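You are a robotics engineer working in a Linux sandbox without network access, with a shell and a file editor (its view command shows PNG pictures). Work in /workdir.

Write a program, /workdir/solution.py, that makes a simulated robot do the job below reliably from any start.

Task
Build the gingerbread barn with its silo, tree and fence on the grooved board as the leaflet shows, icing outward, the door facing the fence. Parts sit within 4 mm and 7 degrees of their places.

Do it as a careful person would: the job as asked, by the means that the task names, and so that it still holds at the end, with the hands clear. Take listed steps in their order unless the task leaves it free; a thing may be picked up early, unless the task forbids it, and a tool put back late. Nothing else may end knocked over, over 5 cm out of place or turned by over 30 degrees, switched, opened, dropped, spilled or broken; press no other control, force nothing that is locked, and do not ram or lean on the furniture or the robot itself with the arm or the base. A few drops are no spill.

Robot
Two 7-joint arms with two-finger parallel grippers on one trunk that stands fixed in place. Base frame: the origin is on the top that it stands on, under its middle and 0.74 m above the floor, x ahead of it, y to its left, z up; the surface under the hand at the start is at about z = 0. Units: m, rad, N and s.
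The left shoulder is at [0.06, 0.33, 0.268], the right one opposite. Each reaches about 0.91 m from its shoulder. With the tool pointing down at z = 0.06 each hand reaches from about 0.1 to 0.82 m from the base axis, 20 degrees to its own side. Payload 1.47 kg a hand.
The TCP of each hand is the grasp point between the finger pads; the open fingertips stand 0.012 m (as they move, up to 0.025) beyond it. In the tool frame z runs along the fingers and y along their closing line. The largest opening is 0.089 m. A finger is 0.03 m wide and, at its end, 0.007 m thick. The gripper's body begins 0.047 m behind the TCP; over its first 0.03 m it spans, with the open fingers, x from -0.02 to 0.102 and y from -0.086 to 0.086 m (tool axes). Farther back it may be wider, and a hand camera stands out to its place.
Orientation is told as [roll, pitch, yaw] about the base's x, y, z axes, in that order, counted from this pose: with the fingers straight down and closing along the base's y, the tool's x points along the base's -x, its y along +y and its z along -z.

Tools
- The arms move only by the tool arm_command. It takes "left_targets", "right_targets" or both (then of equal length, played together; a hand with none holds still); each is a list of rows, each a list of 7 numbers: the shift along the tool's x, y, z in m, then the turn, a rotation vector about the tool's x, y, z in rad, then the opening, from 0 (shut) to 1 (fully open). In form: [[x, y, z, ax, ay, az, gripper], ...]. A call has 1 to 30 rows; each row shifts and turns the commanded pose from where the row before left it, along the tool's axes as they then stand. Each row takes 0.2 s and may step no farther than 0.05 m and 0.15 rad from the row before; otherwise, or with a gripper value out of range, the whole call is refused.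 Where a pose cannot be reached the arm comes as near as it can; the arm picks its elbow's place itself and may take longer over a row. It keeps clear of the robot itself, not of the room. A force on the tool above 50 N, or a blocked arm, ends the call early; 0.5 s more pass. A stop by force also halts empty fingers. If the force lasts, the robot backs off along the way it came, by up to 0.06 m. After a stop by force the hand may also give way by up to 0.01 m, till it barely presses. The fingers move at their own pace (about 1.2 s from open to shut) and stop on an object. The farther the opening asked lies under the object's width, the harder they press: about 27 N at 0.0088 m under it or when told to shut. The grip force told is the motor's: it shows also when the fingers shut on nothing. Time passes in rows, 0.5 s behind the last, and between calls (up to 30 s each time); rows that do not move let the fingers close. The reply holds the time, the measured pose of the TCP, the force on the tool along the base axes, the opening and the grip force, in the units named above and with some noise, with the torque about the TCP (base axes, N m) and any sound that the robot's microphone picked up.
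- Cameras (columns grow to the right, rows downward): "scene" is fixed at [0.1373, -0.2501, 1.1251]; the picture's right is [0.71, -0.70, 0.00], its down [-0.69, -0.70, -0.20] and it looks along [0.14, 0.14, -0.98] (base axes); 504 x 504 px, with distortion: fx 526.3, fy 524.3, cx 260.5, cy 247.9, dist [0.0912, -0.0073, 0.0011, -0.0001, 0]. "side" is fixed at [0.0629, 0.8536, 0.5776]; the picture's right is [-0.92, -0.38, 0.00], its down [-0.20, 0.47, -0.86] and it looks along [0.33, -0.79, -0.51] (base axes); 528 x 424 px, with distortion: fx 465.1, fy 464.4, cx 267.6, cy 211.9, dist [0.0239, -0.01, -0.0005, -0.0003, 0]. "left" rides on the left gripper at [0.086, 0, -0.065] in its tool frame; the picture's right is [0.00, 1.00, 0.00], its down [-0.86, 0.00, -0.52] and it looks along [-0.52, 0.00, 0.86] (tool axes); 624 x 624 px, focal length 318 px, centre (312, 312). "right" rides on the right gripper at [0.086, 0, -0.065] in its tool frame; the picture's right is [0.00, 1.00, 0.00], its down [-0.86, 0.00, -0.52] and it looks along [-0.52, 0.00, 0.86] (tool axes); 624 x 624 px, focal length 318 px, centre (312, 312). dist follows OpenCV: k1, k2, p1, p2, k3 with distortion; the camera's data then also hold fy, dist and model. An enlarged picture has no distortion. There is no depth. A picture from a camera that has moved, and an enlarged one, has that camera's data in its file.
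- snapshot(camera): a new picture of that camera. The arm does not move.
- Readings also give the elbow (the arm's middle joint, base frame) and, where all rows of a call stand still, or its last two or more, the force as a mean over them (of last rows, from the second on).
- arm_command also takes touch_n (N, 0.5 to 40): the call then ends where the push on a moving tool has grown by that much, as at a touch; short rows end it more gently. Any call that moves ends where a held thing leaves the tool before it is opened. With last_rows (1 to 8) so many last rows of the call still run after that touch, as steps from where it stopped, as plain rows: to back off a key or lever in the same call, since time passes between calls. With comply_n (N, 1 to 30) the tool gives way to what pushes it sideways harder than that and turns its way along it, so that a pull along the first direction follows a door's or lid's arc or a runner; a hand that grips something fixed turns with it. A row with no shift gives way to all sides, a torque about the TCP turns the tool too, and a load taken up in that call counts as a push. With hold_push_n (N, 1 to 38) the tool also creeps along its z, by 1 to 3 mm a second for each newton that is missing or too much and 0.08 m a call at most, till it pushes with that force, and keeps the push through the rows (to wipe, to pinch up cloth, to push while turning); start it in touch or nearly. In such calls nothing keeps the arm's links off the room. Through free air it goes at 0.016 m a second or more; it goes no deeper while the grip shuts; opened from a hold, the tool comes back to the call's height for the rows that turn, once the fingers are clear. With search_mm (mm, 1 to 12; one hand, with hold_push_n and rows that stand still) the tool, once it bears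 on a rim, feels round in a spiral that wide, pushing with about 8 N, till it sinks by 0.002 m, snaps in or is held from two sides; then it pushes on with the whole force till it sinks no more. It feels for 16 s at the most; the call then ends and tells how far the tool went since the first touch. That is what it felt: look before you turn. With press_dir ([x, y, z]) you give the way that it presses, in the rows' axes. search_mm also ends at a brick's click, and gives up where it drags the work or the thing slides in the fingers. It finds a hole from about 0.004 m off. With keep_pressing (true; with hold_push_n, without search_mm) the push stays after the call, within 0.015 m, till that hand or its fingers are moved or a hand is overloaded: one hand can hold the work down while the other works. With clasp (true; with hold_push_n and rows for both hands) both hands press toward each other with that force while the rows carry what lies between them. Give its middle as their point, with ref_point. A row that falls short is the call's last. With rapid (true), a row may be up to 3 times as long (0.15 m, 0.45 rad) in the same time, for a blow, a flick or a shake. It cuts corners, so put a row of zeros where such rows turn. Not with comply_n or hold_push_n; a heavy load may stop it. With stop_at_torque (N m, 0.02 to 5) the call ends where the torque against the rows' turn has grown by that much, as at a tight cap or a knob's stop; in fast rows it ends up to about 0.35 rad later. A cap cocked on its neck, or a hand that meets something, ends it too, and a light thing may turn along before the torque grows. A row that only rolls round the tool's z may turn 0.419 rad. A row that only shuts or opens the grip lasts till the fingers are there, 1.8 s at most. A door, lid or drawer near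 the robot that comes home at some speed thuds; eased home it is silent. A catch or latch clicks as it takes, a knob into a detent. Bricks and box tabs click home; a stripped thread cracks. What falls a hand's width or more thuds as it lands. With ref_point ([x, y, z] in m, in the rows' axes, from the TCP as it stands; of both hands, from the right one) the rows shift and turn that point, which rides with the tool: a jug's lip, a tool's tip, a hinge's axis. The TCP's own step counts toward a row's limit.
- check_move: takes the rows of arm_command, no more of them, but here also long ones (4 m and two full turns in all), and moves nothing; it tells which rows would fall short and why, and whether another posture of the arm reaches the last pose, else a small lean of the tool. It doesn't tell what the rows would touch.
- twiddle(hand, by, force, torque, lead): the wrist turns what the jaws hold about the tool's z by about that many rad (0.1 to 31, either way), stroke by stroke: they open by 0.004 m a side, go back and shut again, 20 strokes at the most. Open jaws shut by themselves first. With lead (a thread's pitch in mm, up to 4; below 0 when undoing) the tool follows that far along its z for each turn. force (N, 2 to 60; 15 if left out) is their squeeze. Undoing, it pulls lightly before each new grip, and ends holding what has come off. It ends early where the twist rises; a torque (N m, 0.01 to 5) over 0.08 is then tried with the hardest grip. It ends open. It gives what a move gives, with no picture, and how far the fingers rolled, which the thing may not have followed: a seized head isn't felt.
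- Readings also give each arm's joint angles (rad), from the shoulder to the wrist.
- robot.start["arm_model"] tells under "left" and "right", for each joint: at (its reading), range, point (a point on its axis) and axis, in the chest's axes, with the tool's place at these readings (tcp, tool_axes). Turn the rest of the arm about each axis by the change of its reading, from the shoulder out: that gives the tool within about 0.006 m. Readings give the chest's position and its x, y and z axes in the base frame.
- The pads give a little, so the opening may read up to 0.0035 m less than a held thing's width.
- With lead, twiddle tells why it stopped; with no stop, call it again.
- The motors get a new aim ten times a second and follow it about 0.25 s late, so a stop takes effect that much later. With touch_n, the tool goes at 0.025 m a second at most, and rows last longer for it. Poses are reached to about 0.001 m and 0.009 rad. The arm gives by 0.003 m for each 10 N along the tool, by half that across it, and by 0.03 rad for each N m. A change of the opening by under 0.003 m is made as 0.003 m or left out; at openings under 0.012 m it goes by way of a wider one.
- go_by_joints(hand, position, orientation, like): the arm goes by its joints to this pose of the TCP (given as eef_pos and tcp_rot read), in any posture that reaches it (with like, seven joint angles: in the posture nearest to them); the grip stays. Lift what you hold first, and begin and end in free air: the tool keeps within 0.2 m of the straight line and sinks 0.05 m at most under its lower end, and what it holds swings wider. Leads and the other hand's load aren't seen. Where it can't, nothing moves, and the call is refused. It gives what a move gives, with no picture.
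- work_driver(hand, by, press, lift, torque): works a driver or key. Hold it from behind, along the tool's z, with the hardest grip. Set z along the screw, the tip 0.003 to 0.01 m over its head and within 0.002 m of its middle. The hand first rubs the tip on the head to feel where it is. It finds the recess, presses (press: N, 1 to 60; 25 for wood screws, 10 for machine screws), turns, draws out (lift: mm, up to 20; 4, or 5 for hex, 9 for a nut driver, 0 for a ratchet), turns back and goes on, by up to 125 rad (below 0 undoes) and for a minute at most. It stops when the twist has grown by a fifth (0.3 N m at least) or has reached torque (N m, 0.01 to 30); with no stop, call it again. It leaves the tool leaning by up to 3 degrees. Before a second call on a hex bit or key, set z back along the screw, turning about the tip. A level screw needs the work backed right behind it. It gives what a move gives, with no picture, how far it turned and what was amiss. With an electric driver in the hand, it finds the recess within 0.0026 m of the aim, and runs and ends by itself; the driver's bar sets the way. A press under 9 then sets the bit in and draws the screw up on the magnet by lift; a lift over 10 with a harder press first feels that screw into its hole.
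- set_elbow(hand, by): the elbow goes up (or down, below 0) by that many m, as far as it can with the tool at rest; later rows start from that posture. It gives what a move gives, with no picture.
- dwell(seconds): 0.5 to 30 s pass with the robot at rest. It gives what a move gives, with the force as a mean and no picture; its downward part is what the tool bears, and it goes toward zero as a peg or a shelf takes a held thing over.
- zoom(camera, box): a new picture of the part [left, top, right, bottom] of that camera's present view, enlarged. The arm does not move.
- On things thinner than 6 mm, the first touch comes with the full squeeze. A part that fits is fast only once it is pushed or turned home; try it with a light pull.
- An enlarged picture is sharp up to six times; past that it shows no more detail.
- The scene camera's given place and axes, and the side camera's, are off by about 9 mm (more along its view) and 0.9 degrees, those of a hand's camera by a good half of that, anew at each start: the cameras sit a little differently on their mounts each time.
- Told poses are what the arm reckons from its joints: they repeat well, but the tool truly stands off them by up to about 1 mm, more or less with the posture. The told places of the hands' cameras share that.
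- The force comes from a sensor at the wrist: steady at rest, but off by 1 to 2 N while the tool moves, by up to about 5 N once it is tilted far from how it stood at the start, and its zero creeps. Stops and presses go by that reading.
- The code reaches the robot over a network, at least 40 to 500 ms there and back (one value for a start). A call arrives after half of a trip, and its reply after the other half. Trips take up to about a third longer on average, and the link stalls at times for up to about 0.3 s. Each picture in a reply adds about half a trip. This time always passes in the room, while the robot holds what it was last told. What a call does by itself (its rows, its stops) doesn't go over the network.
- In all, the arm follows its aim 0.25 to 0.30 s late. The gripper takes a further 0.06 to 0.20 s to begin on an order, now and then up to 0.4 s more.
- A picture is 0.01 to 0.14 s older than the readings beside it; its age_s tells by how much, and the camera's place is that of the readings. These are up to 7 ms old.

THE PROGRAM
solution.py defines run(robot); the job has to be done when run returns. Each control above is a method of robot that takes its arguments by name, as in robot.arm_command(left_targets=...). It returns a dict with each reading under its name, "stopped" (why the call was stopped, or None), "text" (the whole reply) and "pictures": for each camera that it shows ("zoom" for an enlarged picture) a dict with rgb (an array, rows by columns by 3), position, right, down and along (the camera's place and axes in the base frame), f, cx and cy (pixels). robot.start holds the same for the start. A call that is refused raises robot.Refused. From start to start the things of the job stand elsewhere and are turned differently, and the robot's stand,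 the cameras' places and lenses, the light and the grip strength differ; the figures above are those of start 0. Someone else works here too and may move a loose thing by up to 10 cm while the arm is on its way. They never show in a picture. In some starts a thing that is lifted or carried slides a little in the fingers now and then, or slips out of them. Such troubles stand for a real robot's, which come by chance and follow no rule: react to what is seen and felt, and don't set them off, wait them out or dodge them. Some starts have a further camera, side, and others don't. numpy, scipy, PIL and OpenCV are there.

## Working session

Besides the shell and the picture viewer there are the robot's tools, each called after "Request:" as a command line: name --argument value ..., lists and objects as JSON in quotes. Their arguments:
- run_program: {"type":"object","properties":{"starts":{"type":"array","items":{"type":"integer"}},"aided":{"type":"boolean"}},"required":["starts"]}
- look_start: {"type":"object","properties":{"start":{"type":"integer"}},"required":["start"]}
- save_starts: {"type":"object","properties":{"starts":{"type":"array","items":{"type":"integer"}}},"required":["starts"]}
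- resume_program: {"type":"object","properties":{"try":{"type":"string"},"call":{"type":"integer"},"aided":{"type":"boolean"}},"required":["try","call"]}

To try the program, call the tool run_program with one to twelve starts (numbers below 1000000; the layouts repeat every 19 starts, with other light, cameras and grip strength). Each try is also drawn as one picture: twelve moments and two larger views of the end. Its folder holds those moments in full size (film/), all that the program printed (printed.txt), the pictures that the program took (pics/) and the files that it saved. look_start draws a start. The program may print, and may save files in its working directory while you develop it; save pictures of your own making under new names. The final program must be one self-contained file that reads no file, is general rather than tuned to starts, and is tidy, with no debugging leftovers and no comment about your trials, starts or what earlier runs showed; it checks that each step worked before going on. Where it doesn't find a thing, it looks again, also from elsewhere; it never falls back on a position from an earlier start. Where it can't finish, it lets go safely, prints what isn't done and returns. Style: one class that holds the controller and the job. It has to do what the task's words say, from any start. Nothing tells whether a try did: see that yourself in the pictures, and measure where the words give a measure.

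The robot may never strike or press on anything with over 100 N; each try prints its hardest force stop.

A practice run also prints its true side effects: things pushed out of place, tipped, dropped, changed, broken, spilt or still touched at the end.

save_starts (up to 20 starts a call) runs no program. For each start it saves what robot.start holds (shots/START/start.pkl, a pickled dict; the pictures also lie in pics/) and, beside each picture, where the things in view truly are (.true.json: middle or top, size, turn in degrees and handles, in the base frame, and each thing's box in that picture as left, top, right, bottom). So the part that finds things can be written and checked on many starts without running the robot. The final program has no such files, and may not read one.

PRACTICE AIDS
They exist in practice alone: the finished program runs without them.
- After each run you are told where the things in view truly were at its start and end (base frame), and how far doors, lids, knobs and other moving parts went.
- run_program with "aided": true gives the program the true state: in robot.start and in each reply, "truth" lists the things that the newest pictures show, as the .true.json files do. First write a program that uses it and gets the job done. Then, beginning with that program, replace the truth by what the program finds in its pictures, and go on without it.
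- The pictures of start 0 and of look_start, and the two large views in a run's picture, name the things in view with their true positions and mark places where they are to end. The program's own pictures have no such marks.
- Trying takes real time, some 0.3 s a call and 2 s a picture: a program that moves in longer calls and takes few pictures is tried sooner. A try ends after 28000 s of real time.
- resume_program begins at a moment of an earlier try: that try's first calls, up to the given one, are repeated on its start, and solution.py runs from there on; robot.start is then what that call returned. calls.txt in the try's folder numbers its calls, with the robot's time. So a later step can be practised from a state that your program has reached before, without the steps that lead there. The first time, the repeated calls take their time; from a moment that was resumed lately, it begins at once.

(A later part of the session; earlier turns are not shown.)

```bash
cd /workdir; ls; ls dev; wc -l dev/main.py; cat dev/mk.sh; cat dev/drops.sh; cat dev/x_drop.py; cat dev/debug.py
```

```text
__pycache__
dev
pics
runs
shots
solution.py
start0
__pycache__
base.py
boarderr.py
boardfit.py
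cal0.pkl
chk.py
chroma.py
debug.py
drawlay.py
drops.json
drops.sh
dry.py
drylie.py
ed.py
finds.py
finds.sh
fitboard.py
fitparts.py
kin.py
kin2.txt
layouts.py
main.py
main_ctx_prev.py
main_v1.py
main_v2.py
mk.sh
mont.py
p.sh
r2.py
r3.py
rect.py
replay.py
show.py
surv.py
track.py
vis.py
x1.py
x_acc.py
x_drop.py
x_grip.py
x_grip2.py
x_grip3.py
1549 dev/main.py
#!/bin/bash
# mk.sh MODE [extra file]
cd /workdir; cat dev/main.py dev/debug.py $2 > solution.py; echo "MODE = $1" >> solution.py; python3 -m py_compile solution.py
#!/bin/bash
# drops.sh 'json list of plans'
rm -rf /tmp/claims; mkdir -p /tmp/claims; chmod 777 /tmp/claims; echo "$1" > /workdir/dev/drops.json; /workdir/dev/mk.sh Dropper /workdir/dev/x_drop.py

import os, json


class Dropper(Debug):
    """Practice only: opens the fingers on given parts, some rows into the carry."""
    def __init__(self, robot):
        super().__init__(robot)
        for i, plan in enumerate(json.load(open("/workdir/dev/drops.json"))):
            try: os.mkdir(f"/tmp/claims/{i}")
            except FileExistsError: continue
            break
        self.drops = dict(plan); print("drops", plan); log("drops", plan)
    def pending(self):
        todo = super().pending()
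        if not self.drops and not any(t.name in self.wanted for t in todo): return []
        self.wanted = getattr(self, "wanted", None) or list(self.drops)
        need = set(self.wanted) | {"gable"}
        if "dome" in need: need.add("silo")
        if "stick" in need: need.add("roof")
        if "roof" in need: need.add("wall")
        if "wall" in need: need |= {"window gable", "door gable"}
        if "window gable" not in need and "door gable" not in need: need.discard("gable")
        return [t for t in todo if t.name in need]
    def send(self, hand, rows, **o):
        part = self.load[hand]
        if part is not None and part.name in self.drops and len(rows) > 9 and not o:
            k = self.drops.pop(part.name)
            super().send(hand, rows[:k])
            wide = min(1.0, self.grip[hand] + 0.1)
            super().send(hand, [[0.0] * 6 + [wide]] * 3)
            super().send(hand, self.still(hand, 3))
            log("DROPPED", part.name, self.tool(hand)[:3, 3] * 1000)
            return "the held thing left the tool"
        return super().send(hand, rows, **o)


import pickle, time, traceback, sys
np.set_printoptions(precision=2, suppress=True, linewidth=200)
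KINDS = {"grooved cake board": "board", "door gable": "gable", "window gable": "gable", "gingerbread wall": "wall", "gingerbread roof": "roof",
         "peppermint stick": "stick", "gingerbread silo": "silo", "candy dome": "dome", "gingerbread tree": "tree", "gingerbread fence": "fence", "biscuit rest": "rack", "candy rest": "rest"}
LOG = []
QUIET = False


def log(*words):
    LOG.append(" ".join(map(str, words)))
    if len(LOG) % 10 == 0: flush()


def flush():
    open("log.txt", "w").write("\n".join(LOG) + "\n")


class Spy:
    def __init__(self, robot):
        self.r = robot; self.start = robot.start; self.Refused = robot.Refused; self.n = 0; self.seen = []; self.last = None
    def __getattr__(self, name):
        def call(**kw):
            self.n += 1
            r = getattr(self.r, name)(**kw)
            if r.get("pictures"): self.last = list(r["pictures"].values())[0]; self.seen = r.get("truth") or []
            extra = [l for l in r["text"].split("\n") if not l.startswith(("left_", "right_", "chest", "t:")) and "allow a turn" not in l and "every row" not in l and "times; it has" not in l and l.strip() and "as much as was asked" not in l]
            if extra and name not in ("snapshot", "zoom"): log(f"   [{self.n} {name}]", " | ".join(extra)[:230])
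            return r
        return call


class Debug(BarnBuilder):
    def note(self, *words):
        def f(w):
            if isinstance(w, (float, np.floating)): return f"{w:.4g}"
            if isinstance(w, np.ndarray): return str(w * 1000)
            if isinstance(w, tuple): return str(np.array(w) * 1000)
            return str(w)
        log(f"[{self.robot.n} t={self.readings['t']}]", *map(f, words))
    def send(self, hand, rows, **o):
        before = self.readings[hand + "_grasp_force"], self.opening(hand)
        r = super().send(hand, rows, **o)
        now = self.readings[hand + "_grasp_force"], self.opening(hand)
        if self.load[hand] is not None and rows[-1][6] == getattr(self, "_g", None) and (abs(now[0] - before[0]) > 2.5 or abs(now[1] - before[1]) > 0.9): log(f"[{self.robot.n}] GRIP CHANGED", before, now)
        self._g = rows[-1][6]
        q = self.readings[hand + '_joint angles']
        if abs(q[2]) > 0.6 and len(rows) > 8: log(f'[{self.robot.n}] swivel', hand, np.array(q), np.array(self.readings[hand + '_elbow']))
        return r
    def dump(self, v):
        hand = v.hand
        state = [(t.name, t.kind, t.pose, t.held, bool(t.seat)) for t in self.things]
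        pickle.dump(dict(pic={k: x for k, x in self.robot.last.items() if k != "rgb"}, pose=v.pose, tool=getattr(v, "tool", None), hand=hand, opening=hand and self.opening(hand), things=state, truth=self.robot.seen,
                         load=[i for i, t in enumerate(self.things) if hand and t is self.load[hand]], n=self.robot.n, mount=self.mount), open(f"view{self.robot.n:04d}.pkl", "wb"))
    def install(self, part):
        save_state(self, part.name)
        super().install(part)
    def survey(self):
        if self.calibrated: save_state(self, "survey")
        super().survey()
    def make_view(self, *a):
        v = super().make_view(*a)
        self.dump(v)
        return v
    def look(self, hand, *a, **k):
        v = super().look(hand, *a, **k)
        self.dump(v)
        p = self.load[hand]
        if p is not None and self.robot.seen:
            mine = apply(v.tool @ p.held, p.shape.middle)
            c = [t for t in self.robot.seen if KINDS.get(t["name"]) == p.kind]
            if c:
                t = min(c, key=lambda t: norm(t["centre"] - mine))
                log("      truth-in-hand", (t["centre"] - mine) @ v.tool[:3, :3] * 1000, "yaw", round(wrap(t["yaw"] * DEG - heading(v.tool @ p.held)) / DEG, 1), "tilt", t["tilt"], "open", round(self.opening(hand), 1))
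        return v


def from_truth(self, truth):
    def pose_of(t):
        kind = KINDS[t["name"]]
        z = 20 if kind == "stick" else t["foot_top_z"][0] / MM
        return spot(t["centre"][0] / MM, t["centre"][1] / MM, z, (t["yaw"] + (90 if kind == "rest" else 0)) * DEG)
    def add(name, kind, pose):
        if not any(u.kind == kind and u.pose is not None and norm(u.pose[:2, 3] - pose[:2, 3]) < 0.03 for u in self.things):
            t = [u for u in self.things if u.kind == kind and u.pose is None][0]; t.name, t.pose = name, pose
    for t in truth:
        kind = KINDS.get(t["name"])
        if kind:
            add(t["name"] if kind == "gable" else kind, kind, pose_of(t))
            continue
        a, b, c = t["size"]; yaw = t["yaw"] * DEG
        u, v = np.moveaxis((CELLS - t["centre"][:2]) @ [[np.cos(yaw), -np.sin(yaw)], [np.sin(yaw), np.cos(yaw)]], -1, 0)
        h = (abs(u) < a / 2 + 0.005) * (v < b / 2) * np.clip((v + b / 2) / (0.65 * b), 0, 1) * c if "leaflet" in t["name"] else (np.hypot(u, v) < a / 2 + 0.005) * c
        self.heights = np.maximum(self.heights, h)
    for t in list(self.things):
        for kind, base, z in (("stick", "rest", 20), ("wall", "rack", 6)):
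            if t.kind == kind: add(base, base, t.pose @ spot(z=-z))
    for t in self.things:
        if t.kind in HOLDERS: t.base = min([u for u in self.things if u.kind == HOLDERS[t.kind]], key=lambda u: norm(u.pose[:3, 3] - t.pose[:3, 3]))


class SurveyOnly(Debug):
    def build(self):
        self.survey()
        save_state(self, "end")


def save_state(self, name):
    state = {k: v for k, v in self.__dict__.items() if k not in ("robot", "hand_shapes")}
    state["start"] = {k: v for k, v in self.robot.start.items()}
    pickle.dump(state, open(f"state{self.robot.n:04d}_{name.replace(' ', '_')}.pkl", "wb"))


def run(robot, cls=None):
    spy = Spy(robot)
    b = None
    try:
        b = (cls or MODE)(spy)
        b.build()
    except Exception as e:
        log(traceback.format_exc())
        print("EXC", repr(e)[:100])
    log("cpu", time.process_time())
    flush()
    print("seated", sum(bool(t.seat) for t in b.things), "hops", sum("lowered" in l for l in LOG), "slides", sorted({(l.split()[3], l.split()[-1]) for l in LOG if "SLID" in l}))



class Resumed(Debug):
    """Goes on from a state that an earlier run saved."""
    def __init__(self, robot):
        state = pickle.load(open(RESUME, "rb"))
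        now = robot.start; robot.start = state.pop("start")
        super().__init__(robot)
        state.pop('shapes'); self.__dict__.update(state); self.readings.update(now)
        for t in self.things: t.shape = self.shapes[t.kind]; t.refusals = 0; t.anchor = getattr(t, 'anchor', t.pose); t.last = getattr(t, 'last', np.array(self.readings[min(HANDS, key=lambda h: self.readings[h + '_eef_pos'][2]) + '_eef_pos'][:2]))
        if 'fixtures' not in state: self.fixtures = self.fixtures | (self.heights > 0.04)
        self.skip = "survey" not in RESUME
    def survey(self):
        if not self.skip: super().survey()
        self.skip = False
```

```bash
cd /workdir; sed -n 1,520p dev/main.py
```

```text
"""Builds the gingerbread barn with its silo, tree and fence on the grooved board."""
from collections import Counter
from itertools import product
from types import SimpleNamespace

import cv2
import numpy as np
from numpy.linalg import inv, norm
from scipy.ndimage import binary_dilation, binary_opening, grey_closing, maximum_filter1d, uniform_filter
from scipy.spatial.transform import Rotation

MM = 0.001
DEG = np.pi / 180
UP = np.array([0.0, 0.0, 1.0])
HANDS = ("left", "right")
TOOL_DOWN = np.diag([-1.0, 1.0, -1.0, 1.0])
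FULL_OPENING = 0.0889
CLEAR_HEIGHT, FLYING_HEIGHT = 0.145, 0.43
SIDES = {"left": 1, "right": -1}
MAP_ORIGIN, MAP_SIZE, MAP_CELL = np.array([-0.2, -0.9]), (100, 180), 0.01
CELLS = np.moveaxis(np.indices(MAP_SIZE), 0, 2) * MAP_CELL + MAP_ORIGIN
LOOKOUTS = ((-55, 0.30, 55), (-68, 0.36, 325), (-45, 0.44, 215), (-10, 0.42, 180), (25, 0.40, 215), (30, 0.28, 325),
            (84, 0.36, 180))
MAST, MAST_BEARING = np.array([-0.08, 0]), 113 * DEG
WOOD = np.array([0.175, 0.32])

# The kit, in mm. Places are in the board's frame: x to the right, y to the back.
FLOOR = 8
BARN = (-38, 24)
GABLE_OFFSET, WALL_OFFSET = 47.25, 41.75
SILO_PLACE, TREE_PLACE, FENCE_PLACE = (74.1, 46), (76.3, -40.2), (-38, -72.3)
PEAK, PITCH = 98, 40 * DEG
RACK_FLOOR, RACK_SLOTS = 6, (-52, 0, 52)
SETBACKS = 10
ORDER = ("gable", "window gable", "door gable", "wall", "roof", "stick", "silo", "dome", "fence", "tree")
PLATES = ("gable", "wall", "tree")
HOLDERS = {"gable": "rack", "wall": "rack", "tree": "rack", "fence": "rack", "stick": "rest"}
COVERS = {"gable": "roof", "wall": "roof", "roof": "stick", "silo": "dome"}
EDGE_GRIPS = {"wall": ((0, 33, 0), (0, 23, 0), (5, 28, 90)), "fence": ((0, 29, 0), (0, 9, 0), (5, 19, 90)),
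              "tree": ((0, 32, 0),), "gable": ((29, 71.2, 133),)}
ICING = {"door gable": ("icing", (-25, -5, 14), (25, 0, 56)), "window gable": ("green", (-18, -5, 34), (18, 0, 70)),
         "wall": ("icing", (-33, -5, 23), (33, 0, 50)), "fence": ("icing", (-33, -5, 12), (33, 5, 38)),
         "roof": ("icing", (-35, -60, 6), (35, 60, 8)), "silo": ("icing", (-20, -20, 15), (20, 20, 82))}
KIT = ("board", "rack", "rack", "rest", "stick", "gable", "gable", "wall", "wall", "tree", "fence", "dome", "roof", "roof",
       "silo")


def unit(vectors):
    return vectors / np.maximum(norm(vectors, axis=-1, keepdims=True), 1e-12)


def ramp(value, zero, one):
    return np.clip((value - zero) / (one - zero), 0, 1)


def wrap(angle):
    return (angle + np.pi) % (2 * np.pi) - np.pi


def frame(place=(0, 0, 0), turn=(0, 0, 0)):
    """A 4 x 4 pose from a place and a rotation vector."""
    pose = np.eye(4)
    pose[:3, :3] = cv2.Rodrigues(np.array(turn, float))[0]
    pose[:3, 3] = place
    return pose


def spot(x=0, y=0, z=0, yaw=0, pitch=0):
    """A pose from a place in mm, a turn about z and then one about the new y."""
    return frame(np.array([x, y, z]) * MM, yaw * UP) @ frame(turn=(0, pitch, 0))


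def turn_of(pose):
    return Rotation.from_matrix(pose[:3, :3]).as_rotvec()


def apply(pose, points):
    return np.asarray(points) @ pose[:3, :3].T + pose[:3, 3]


def heading(pose):
    return np.arctan2(-pose[0, 1], pose[1, 1])


def cells(points):
    """Indices into a map of the table for the points."""
    return tuple(np.clip(np.round((points[..., :2] - MAP_ORIGIN) / MAP_CELL), 0, np.array(MAP_SIZE) - 1).astype(int).T)


def circle(radius, z, middle=(0, 0), corners=24):
    angles = np.arange(corners) * 2 * np.pi / corners
    return np.c_[middle[0] + radius * np.cos(angles), middle[1] + radius * np.sin(angles), np.full(corners, z)]


def block(x0, x1, y0, y1, z0, z1):
    return [[(x0, y0, z), (x1, y0, z), (x1, y1, z), (x0, y1, z)] for z in (z0, z1)]


def biscuit(outline):
    return [[(x, y, z) for x, z in outline] for y in (-3.5, 3.5)]


def turned(profile):
    return [(circle(*low), circle(*high)) for low, high in zip(profile, profile[1:])]


def kerb(middle, inner, outer):
    (x, y), (a, b), (c, d) = middle, inner, outer
    return [block(x + x0, x + x1, y + y0, y + y1, FLOOR, 20)
            for x0, x1, y0, y1 in ((-c, c, b, d), (-c, c, -d, -b), (-c, -a, -b, b), (a, c, -b, b))]


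def make_shape(solids, paints, bevel=0.0, spacing=2.0):
    """A union of convex solids, each given by its two end faces in mm, with points along its edges."""
    paints = [paints] * len(solids) if isinstance(paints, str) else paints
    planes, samples, corners, facets = [], [], [], []
    for ends, paint in zip(solids, paints):
        low, high = np.array(ends, float) * MM
        count = len(low)
        cap = np.cross(low[1] - low[0], low[2] - low[1])
        normals = unit(np.vstack([np.cross(np.roll(low, -1, 0) - low, high - low), cap, cap]))
        anchors = np.vstack([low, low[0], high[0]])
        normals *= np.sign(((anchors - (low + high).mean(0) / 2) * normals).sum(1))[:, None]
        planes.append(np.c_[normals, -(normals * anchors).sum(1)])
        corners += [low, high]
        for i in range(count):
            j = (i + 1) % count
            facets += [((low[i], low[j], high[j]), normals[i]), ((low[i], high[j], high[i]), normals[i]),
                       ((low[0], low[i], low[j]), normals[count]), ((high[0], high[i], high[j]), normals[count + 1])]
            for a, b, face, side in ((low[i], low[j], count, i), (high[i], high[j], count + 1, i),
                                     (low[j], high[j], i, j)):
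                steps = max(1, int(norm(b - a) / (spacing * MM)))
                samples += [(a + (k + 0.5) / steps * (b - a), unit(b - a), normals[face], normals[side], paint)
                            for k in range(steps)]
    shape = SimpleNamespace(planes=np.vstack(planes), starts=np.cumsum([0] + [len(p) for p in planes[:-1]]),
                            corners=np.vstack(corners), bevel=bevel * MM, paint=paints[0])
    points, along, first, second, paint = (np.array(column) for column in zip(*samples))
    exposed = np.minimum(gap(shape, points + 5e-4 * first - 2e-4 * second),
                         gap(shape, points + 5e-4 * second - 2e-4 * first)) > -1e-5
    keep = exposed | ((first * second).sum(1) > 0.7) | ((paint == "red") & (gap(shape, points + 5e-4 * second) > 1e-4))
    shape.points, shape.along, shape.paints = points[keep], along[keep], paint[keep]
    shape.first, shape.second = first[keep], second[keep]
    shape.skin = np.vstack([shape.points, shape.corners])
    shape.middle = (shape.corners.min(0) + shape.corners.max(0)) / 2
    shape.radius = norm(shape.corners - shape.middle, axis=1).max()
    shape.solids = [np.vstack(ends) * MM for ends in solids]
    patches, normals = scatter(*map(np.array, zip(*facets)), 400)
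    bare = gap(shape, patches + 0.001 * normals) > 0
    shape.patches, shape.normals = patches[bare], normals[bare]
    dots, normals = scatter(*map(np.array, zip(*facets)), 4000)
    inland = (gap(shape, dots + 0.001 * normals) > 0) & (gap(shape, dots - 0.003 * normals) < -0.0025)
    shape.dots, shape.dot_normals = dots[inland], normals[inland]
    return shape


def scatter(triangles, normals, count):
    """Points spread evenly over triangles, with their normals."""
    areas = np.cumsum(norm(np.cross(*np.diff(triangles, axis=1).transpose(1, 0, 2)), axis=1))
    index = np.arange(count) + 0.5
    chosen = np.searchsorted(areas, index / count * areas[-1])
    a, b = np.sqrt(index * 0.7548777 % 1), index * 0.5698403 % 1
    return np.einsum("ij,ijk->ik", np.c_[1 - a, a * (1 - b), a * b], triangles[chosen]), normals[chosen]


def resting(shape, attitude):
    """The pose in which a shape, turned like this, lies on z = 0 with its middle over the origin."""
    middle = apply(attitude, shape.middle)
    return frame((-middle[0], -middle[1], -apply(attitude, shape.corners)[:, 2].min())) @ attitude


def gap(shape, points):
    """How far each point lies outside the shape; below zero inside."""
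    depths = points @ shape.planes[:, :3].T + shape.planes[:, 3]
    return np.maximum.reduceat(depths, shape.starts, axis=1).min(1)


def blocked(shape, points, eye, slack=3e-4):
    """Whether the shape cuts the line from each point to the eye."""
    near = points @ shape.planes[:, :3].T + shape.planes[:, 3] + slack
    fall = near - (shape.planes[:, :3] @ eye + shape.planes[:, 3] + slack)
    fall[np.abs(fall) < 1e-12] = 1e-12
    cut = near / fall
    enter = np.maximum.reduceat(np.where(fall > 0, cut, 0), shape.starts, axis=1)
    leave = np.minimum.reduceat(np.where(fall < 0, cut, 1), shape.starts, axis=1)
    return (np.maximum(enter, 0) < np.minimum(leave, 1)).any(1)


def fingertip(opening):
    """How far the fingertips stand beyond the TCP at an opening, both in mm."""
    return 24.7 - (opening / 2 - 9) ** 2 / 99


def hand_shape(opening):
    """The gripper with its camera and wrist in the tool frame, at an opening in mm."""
    half, tip = opening / 2, fingertip(opening)
    knuckle = [(half, tip - 39), (half + 13, tip - 39), (54 + 0.38 * opening, -38 - 0.35 * opening), (40, -95)]
    solids = [[block(-23, 23, -51, 51, -47, 0)[0], block(-38, 38, -51, 51, -160, 0)[0]],
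              block(-57, -30, -15, 15, -125, -80), [circle(55, z, corners=8) for z in (-160, -280)]]
    for s in (-1, 1):
        solids += [block(-15.5, 15.5, s * half, s * (half + 7), tip - 40, tip),
                   block(-9, 9, s * (half + 7), s * (half + 13), tip - 40, tip - 8),
                   [[(x, s * y, z) for y, z in knuckle] for x in (-14, 14)]]
    return solids


def kit_shapes():
    """Every kind of thing in the kit. Plates stand on z = 0 with their iced face toward -y."""
    down, out = np.array([np.cos(PITCH), -np.sin(PITCH)]), np.array([np.sin(PITCH), np.cos(PITCH)])
    eave, shoulder = np.array([0, PEAK]) + 71 * down, (45, PEAK - 45 * np.tan(PITCH))
    gable = [biscuit([(-45, 0), (45, 0), shoulder, (0, PEAK), (-45, shoulder[1])])]
    for piece in ([(45, 38.3), (56.2, 42.3), eave, shoulder],
                  [(56.2, 42.3), eave + 7 * out + 5.5 * down, eave + 7 * out, eave]):
        gable += [biscuit([(s * x, z) for x, z in piece]) for s in (-1, 1)]
    tree = [block(-10, 10, -3.5, 3.5, 0, 17.5), biscuit([(-14.2, 55.6), (14.2, 55.6), (0, 77.6)])]
    tree += [biscuit([(-a, low), (a, low), (b, high), (-b, high)])
             for a, low, b, high in ((27.4, 17.5, 11.5, 37.5), (21.4, 37.5, 6.8, 55.6))]
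    board = [block(-115, 115, -92, 92, 0, FLOOR - 0.6),
             block(BARN[0] - 37.5, BARN[0] + 37.5, BARN[1] - 43, BARN[1] + 43, FLOOR, 20)]
    board += kerb(BARN, (46, 51.5), (49.4, 55)) + kerb(TREE_PLACE, (10.75, 4.25), (14.3, 7.7))
    board += kerb(FENCE_PLACE, (35, 4.25), (38.3, 7.7))
    rims = [(circle(19.5, z, SILO_PLACE), circle(24.3, z, SILO_PLACE)) for z in (FLOOR, 20)]
    board += [[(inner[i - 1], outer[i - 1], outer[i], inner[i]) for inner, outer in rims] for i in range(24)]
    rack = [block(-49.7, 49.7, -68, 68, 0, RACK_FLOOR)]
    rack += [block(-50, 50, y + s * 4.5, y + s * 10.8, RACK_FLOOR, 18) for y in RACK_SLOTS for s in (-1, 1)]
    rest = [block(-18, 18, -40, 40, 0, 5)]
    rest += [block(s * 6.2, s * 18, t * 30, t * 40, 5, 19.2) for s in (-1, 1) for t in (-1, 1)]
    dome = turned([(19.8, 6.8), (20.1, 14), (18.6, 20), (15.5, 25), (10.8, 28.5), (3, 30.2)])
    rings = [turned([(20.3, z - 0.6), (20.3, z + 0.6)])[0] for z in range(20, 81, 12)]
    return {
        "board": make_shape(board, "white"),
        "rack": make_shape(rack, "blue", 0.8),
        "rest": make_shape(rest, "blue", 0.8),
        "gable": make_shape(gable, "biscuit", 0.8),
        "wall": make_shape([block(-42.75, 42.75, -3.5, 3.5, 0, 56.1)], "biscuit", 0.8),
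        "fence": make_shape([block(-34, 34, -3.5, 3.5, 0, 38.1)], "biscuit", 0.8),
        "tree": make_shape(tree, "biscuit", 0.8),
        "roof": make_shape([block(-34.6, 34.6, -59.1, 59.1, 0, 6.7)] + turned([(10, 6.7), (9.6, 19), (6.8, 23.5)]),
                           ["biscuit", "red", "red"], 0.5),
        "stick": make_shape([[circle(6.05, y)[:, [0, 2, 1]] for y in (-55.4, 55.4)]], "white"),
        "silo": make_shape(turned([(19.1, 0), (19.1, 86.3)]) + rings, ["biscuit"] + ["icing"] * len(rings)),
        "dome": make_shape(dome + turned([(9, 0), (9, 6.8)]), "red"),
    }


class Trouble(Exception):
    """A step that did not go as meant."""


class BarnBuilder:
    """Drives both arms, keeps a model of the kit up to date from the cameras, and does the job."""

    def __init__(self, robot):
        self.robot = robot
        self.readings = dict(robot.start)
        chest = np.array(robot.start["chest position"])
        self.shoulder = {h: (chest + robot.start["arm_model"][h]["point"][0])[:2] for h in HANDS}
        self.grip = {h: 1.0 for h in HANDS}
        self.load = {h: None for h in HANDS}
        self.nominal_mount = frame((0.086, 0, -0.065), (0, -31.15 * DEG, 0)) @ frame(turn=90 * DEG * UP)
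        self.mount = {h: self.nominal_mount for h in HANDS}
        self.calibrated = set()
        self.cast = {camera: self.colour_cast(picture) for camera, picture in robot.start["pictures"].items()}
        self.shapes = kit_shapes()
        self.hand_shapes = {}
        self.things = [SimpleNamespace(name=kind, kind=kind, shape=self.shapes[kind], pose=None, base=None, seat=None,
                                       lost=False, read=False, held=None, taken=None, down=None, slide=0, grasp=None,
                                       refusals=0, tried=[], anchor=None, last=np.array([0.3, 0]))
                       for kind in KIT]
        self.board = self.things[0]
        self.heights, self.fixtures = np.zeros(MAP_SIZE), norm(CELLS - MAST, axis=2) < 0.13

    # ------------------------------------------------------------------ motion

    def tool(self, hand):
        pose = frame(self.readings[hand + "_eef_pos"])
        pose[:3, :3] = Rotation.from_euler("xyz", self.readings[hand + "_tcp_rot"]).as_matrix()
        return pose @ TOOL_DOWN

    def opening(self, hand):
        return self.readings[hand + "_opening"] / MM

    def hand_model(self, opening):
        """The hand's shape for sight lines, and points on it and on its camera for clearances."""
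        key = int(round(opening))
        if key not in self.hand_shapes:
            shape = make_shape(hand_shape(key), "black", spacing=6)
            camera = make_shape([block(75, 108, -14, 14, -102, -66)], "black", spacing=6)
            shape.skin = np.vstack([shape.skin, camera.skin])
            self.hand_shapes[key] = shape
        return self.hand_shapes[key]

    def rows(self, hand, poses, step=0.04, swing=0.14, start=None):
        """Rows that take the tool from where it stands through the poses."""
        rows, last = [], self.tool(hand) if start is None else start
        for pose in poses:
            shift, turn = pose[:3, 3] - last[:3, 3], turn_of(inv(last) @ pose)
            count = max(1, int(np.ceil(max(norm(shift) / step, norm(turn) / swing))))
            for k in range(count):
                axes = (last @ frame(turn=turn * k / count))[:3, :3]
                rows.append([*map(float, axes.T @ shift / count), *map(float, turn / count), self.grip[hand]])
            last = pose
        return rows

    def send(self, hand, rows, **options):
        """Plays rows; tells why they were stopped, or None."""
        for first in range(0, len(rows), 30):
            reply = self.robot.arm_command(**{hand + "_targets": rows[first:first + 30]}, **options)
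            self.readings.update(reply)
            if reply["stopped"]:
                return reply["stopped"]
        return None

    def still(self, hand, count):
        return [[0.0] * 6 + [self.grip[hand]]] * count

    def move(self, hand, poses, step=0.04, **options):
        """Moves through the poses and comes to rest; raises Trouble unless the last one is reached."""
        for way in (poses, poses[-1:]):
            stopped = self.send(hand, self.rows(hand, way, step) + self.still(hand, 2), **options)
            miss = inv(poses[-1]) @ self.tool(hand)
            if not stopped and norm(miss[:3, 3]) < 0.003 and norm(turn_of(miss)) < 0.03:
                return
            if stopped or norm(miss[:3, 3]) > 0.03:
                break
        raise Trouble(f"the {hand} hand did not arrive ({stopped or 'out of reach'})")

    def set_opening(self, hand, opening):
        self.grip[hand] = float(np.clip(opening * MM / FULL_OPENING, 0, 1))
        self.send(hand, self.still(hand, 1))
        self.send(hand, self.still(hand, 2))

    def azimuth(self, hand, pose):
        x, y = pose[:2, 3] - self.shoulder[hand]
        return np.arctan2(y, x)

    def wrist(self, hand):
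        """The tool's heading against the arm's, counted from the wrist's one end stop to the other."""
        rough = np.pi + self.readings[hand + "_joint angles"][6] * SIDES[hand]
        tool = self.tool(hand)
        return rough + wrap(heading(tool) - self.azimuth(hand, tool) - rough)

    def post(self, hand, azimuth, radius, height, wrist):
        """A pose with the fingers down, by the arm's azimuth and reach and the wrist's angle."""
        return frame((*self.shoulder[hand], height), azimuth * UP) @ frame((radius, 0, 0), wrist * UP) @ TOOL_DOWN

    def post_over(self, hand, pose):
        """Azimuth, radius, height and wrist angle of the high post from which a pose is best come to."""
        wrist_pose = pose @ spot(z=-247)
        azimuth = self.azimuth(hand, wrist_pose)
        radius = np.clip(norm(wrist_pose[:2, 3] - self.shoulder[hand]), 0.3, 0.45)
        return azimuth, radius, FLYING_HEIGHT, np.clip((heading(pose) - azimuth) % (2 * np.pi), 0.2, 2 * np.pi - 0.2)

    def headroom(self, points):
        """How far the lowest of the points stays above whatever stands about besides the kit."""
        heights = self.heights[cells(points)]
        return np.where(heights > 0, points[:, 2] - heights, 1).min()

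    def raised(self, pose, skin):
        """The pose lifted clear of the kit: upward, or back along the tool where it leans away from a near base."""
        rise = max(0, CLEAR_HEIGHT - apply(pose, skin)[:, 2].min())
        outward = min((pose[:2, 3] - base for base in self.shoulder.values()), key=norm)
        leans_away = norm(outward) < 0.24 and pose[:2, 2] @ unit(outward) < -0.15
        return frame(rise * (pose[:3, 2] / pose[2, 2] if leans_away else UP)) @ pose

    def route(self, hand, start, goal, wrist, cargo=None):
        """Poses up, across and down, round the arm's own base and the way that the wrist can turn."""
        skin = self.hand_model(40).skin if cargo is None else np.vstack([self.hand_model(40).skin, cargo])
        ends = [self.raised(pose, skin) for pose in (start, goal)]
        wanted = (heading(goal) - self.azimuth(hand, ends[1])) % (2 * np.pi)
        choices = [w for w in wanted + 2 * np.pi * np.array([-1, 0, 1]) if -0.2 < w < 2 * np.pi + 0.2]
        final = min(choices, key=lambda w: abs(w - wrist))
        first = wrist + wrap(self.azimuth(hand, start) - self.azimuth(hand, ends[0]))
        yaws = (first + self.azimuth(hand, ends[0]), final + self.azimuth(hand, ends[1]))
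        tilts = [frame(turn=-yaw * UP) @ frame(turn=turn_of(pose)) for yaw, pose in zip(yaws, ends)]
        radii = [norm(pose[:2, 3] - self.shoulder[hand]) for pose in ends]
        heights = [pose[2, 3] for pose in ends]
        poses = [ends[0]]
        for t in np.linspace(0, 1, 9)[1:]:
            outward = (1 - t) * ends[0][:2, 3] + t * ends[1][:2, 3] - self.shoulder[hand]
            least = min(0.28, radii[0] + 0.8 * t, radii[1] + 0.8 * (1 - t))
            climb = min(1, 2 * t) if heights[1] > heights[0] else max(0, 2 * t - 1)
            place = np.append(self.shoulder[hand] + unit(outward) * max(norm(outward), least),
                              (1 - climb) * heights[0] + climb * heights[1])
            share = np.clip(t * 1.6 - 0.3, 0, 1) if min(radii) < 0.25 else t
            lean = tilts[0] @ frame(turn=share * turn_of(inv(tilts[0]) @ tilts[1]))
            poses.append(frame(place, (yaws[0] + share * (yaws[1] - yaws[0])) * UP) @ lean)
        rises = np.array([max(0, 0.025 - self.headroom(apply(pose, skin))) for pose in poses])
        rises = maximum_filter1d(rises, 3)
        return [frame(rise * UP) @ pose for rise, pose in zip(rises, poses)] + [goal], final

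    def can_reach(self, hand, poses):
        try:
            reply = self.robot.check_move(**{hand + "_targets": self.rows(hand, poses, 4, 4)})
        except self.robot.Refused:
            return False
        return "fall short" not in reply["text"]

    def cargo(self, hand):
        load = self.load[hand]
        return None if load is None else apply(load.held, load.shape.corners)

    def climb(self, hand):
        """Takes the hand up to where nothing stands in its way."""
        tool = self.tool(hand)
        if tool[2, 3] > FLYING_HEIGHT - 0.02:
            return
        wrist = np.clip(self.wrist(hand), 0.2, 2 * np.pi - 0.2)
        goal = self.post(hand, *self.post_over(hand, tool)[:3], wrist)
        way = self.route(hand, tool, goal, self.wrist(hand), self.cargo(hand))[0]
        if self.can_reach(hand, way):
            return self.move(hand, way)
        self.send(hand, self.rows(hand, [way[0], way[0] @ spot(z=-60)]) + self.still(hand, 2))
        if self.tool(hand)[2, 3] < way[0][2, 3] - 0.02:
            raise Trouble(f"the {hand} hand cannot rise")

    def past_mast(self, hand, azimuth):
        """How far an arm at this azimuth has swung inward beyond the mast."""
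        return -SIDES[hand] * azimuth - MAST_BEARING

    def fly(self, hand, azimuth, radius, height, wrist):
        """Goes by the joints to a high post, with the hand tucked in where it passes the mast; tells whether it could."""
        self.climb(hand)
        start = self.azimuth(hand, self.tool(hand))
        legs = [(azimuth, radius, wrist)]
        if self.past_mast(hand, start) * self.past_mast(hand, azimuth) < 0:
            gate, aside = -SIDES[hand] * MAST_BEARING, 0.6 * np.sign(azimuth - start)
            legs[:0] = [(gate + turn, 0.225, 1 if wrist < np.pi else 2 * np.pi - 1) for turn in (-aside, aside)]
        for end, reach, twist in legs:
            for stop in np.linspace(start, end, 2 + int(abs(end - start) / 1.2))[1:]:
                if not self.go_by_joints(hand, stop, reach, height, twist):
                    return False
            start = end
        return True

    def go_by_joints(self, hand, azimuth, radius, height, wrist):
        """Comes to a post with the elbow upright; tells whether it could."""
        pose = self.post(hand, azimuth, radius, height, wrist)
        like = [-SIDES[hand] * azimuth, -0.3, 0, 1.8, 0, 1.3, SIDES[hand] * (wrist - np.pi)]
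        try:
            reply = self.robot.go_by_joints(hand=hand, position=pose[:3, 3].tolist(), like=[*map(float, like)],
                                            orientation=[0.0, 0.0, float(heading(pose))])
        except self.robot.Refused as refusal:
            self.note("refused", refusal)
            return False
        self.readings.update(reply)
        if reply["stopped"]:
            raise Trouble(f"the {hand} hand did not arrive ({reply['stopped']})")
        return True

    def way_to(self, hand, goal):
        """A way to the goal that the arm can follow, or None; for a far goal the hand first flies over it."""
        start, end = self.azimuth(hand, self.tool(hand)), self.azimuth(hand, goal)
        direct = abs(end - start) < 0.5 or self.load[hand] and self.past_mast(hand, start) < 0
        for flying in (False, True) if direct else (True,):
            if not flying or self.fly(hand, *self.post_over(hand, goal)):
                way = self.route(hand, self.tool(hand), goal, self.wrist(hand), self.cargo(hand))[0]
                if self.can_reach(hand, way):
                    return way
        return None

    def travel(self, hand, goal):
        way = self.way_to(hand, goal)
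        if way is None:
            raise Trouble(f"the {hand} hand finds no way")
        self.move(hand, way)

    def park(self, hand):
        """Swings the arm out to its own side, high above everything."""
        post = SIDES[hand] * 84 * DEG, 0.42, 0.48, np.pi
        if norm(self.tool(hand) - self.post(hand, *post)) > 0.1 and not self.fly(hand, *post):
            raise Trouble(f"the {hand} arm cannot get out of the way")

    def make_room(self, hand):
        self.park(HANDS[1 - HANDS.index(hand)])

    # ------------------------------------------------------------------ seeing

    @staticmethod
    def chroma(rgb):
        """How much redder than green, and how much greener than blue, each pixel is."""
        return -np.diff(np.log(rgb.astype(np.float32) + 8), axis=2)

    def colour_cast(self, picture):
        """The camera's tint, judged by the wood of the table."""
        tints = self.chroma(cv2.blur(picture["rgb"], (5, 5))).reshape(-1, 2) - WOOD
        return np.median(np.vstack([tints[(np.abs(tints) < (0.1, 0.15)).all(1)], np.zeros((999, 2))]), axis=0)

    def make_view(self, camera, picture, pose):
        """A smoothed picture with its camera's pose, lens and tint."""
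        rgb = cv2.GaussianBlur(picture["rgb"].astype(np.float32), (0, 0), 0.8)
        return SimpleNamespace(pose=pose, f=picture["f"], centre=np.array([picture["cx"], picture["cy"]]) - 0.5,
                               rgb=rgb, cast=self.cast[camera], size=np.array(rgb.shape[1::-1]), hand=None)

    def hues(self, view, rgb):
        """For colours from a view: how warm and how yellow they are, and how much they look like each material."""
        warm, yellow = np.moveaxis(self.chroma(rgb) - view.cast.astype(np.float32), 2, 0)
        least = np.minimum(np.minimum(rgb[..., 0], rgb[..., 1]), rgb[..., 2])
        return {"warm": warm, "yellow": yellow,
                "biscuit": ramp(warm - 0.1 * yellow, 0.2, 0.33) * ramp(warm - 0.5 * yellow, 0.6, 0.4),
                "red": ramp(warm - 0.5 * yellow, 0.4, 0.7),
                "blue": ramp(warm + yellow, -0.1, -0.3),
                "green": ramp(warm, 0.05, -0.1) * ramp(yellow, 0.25, 0.45),
                "icing": ramp(np.hypot(warm, yellow), 0.45, 0.25) * ramp(least, 35, 70),
                "white": least / 255}

    def project(self, view, points):
        local = (points - view.pose[:3, 3]) @ view.pose[:3, :3]
        return local[..., :2] / np.maximum(local[..., 2:], 1e-3) * view.f + view.centre

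    def look(self, hand, points=None, margin=0.012):
        """A picture from a hand's camera, enlarged on the points if there are any."""
        tool = self.tool(hand)
        whole = self.robot.start["pictures"][hand]
        width = whole["rgb"].shape[0]
        side = width
        if points is not None:
            lens = SimpleNamespace(pose=tool @ self.mount[hand], f=whole["f"],
                                   centre=np.array([whole["cx"], whole["cy"]]))
            cloud = np.vstack([points + sign * margin * axis for axis in np.eye(3) for sign in (-1, 1)])
            pixels = np.clip(self.project(lens, cloud), 0, width)
```

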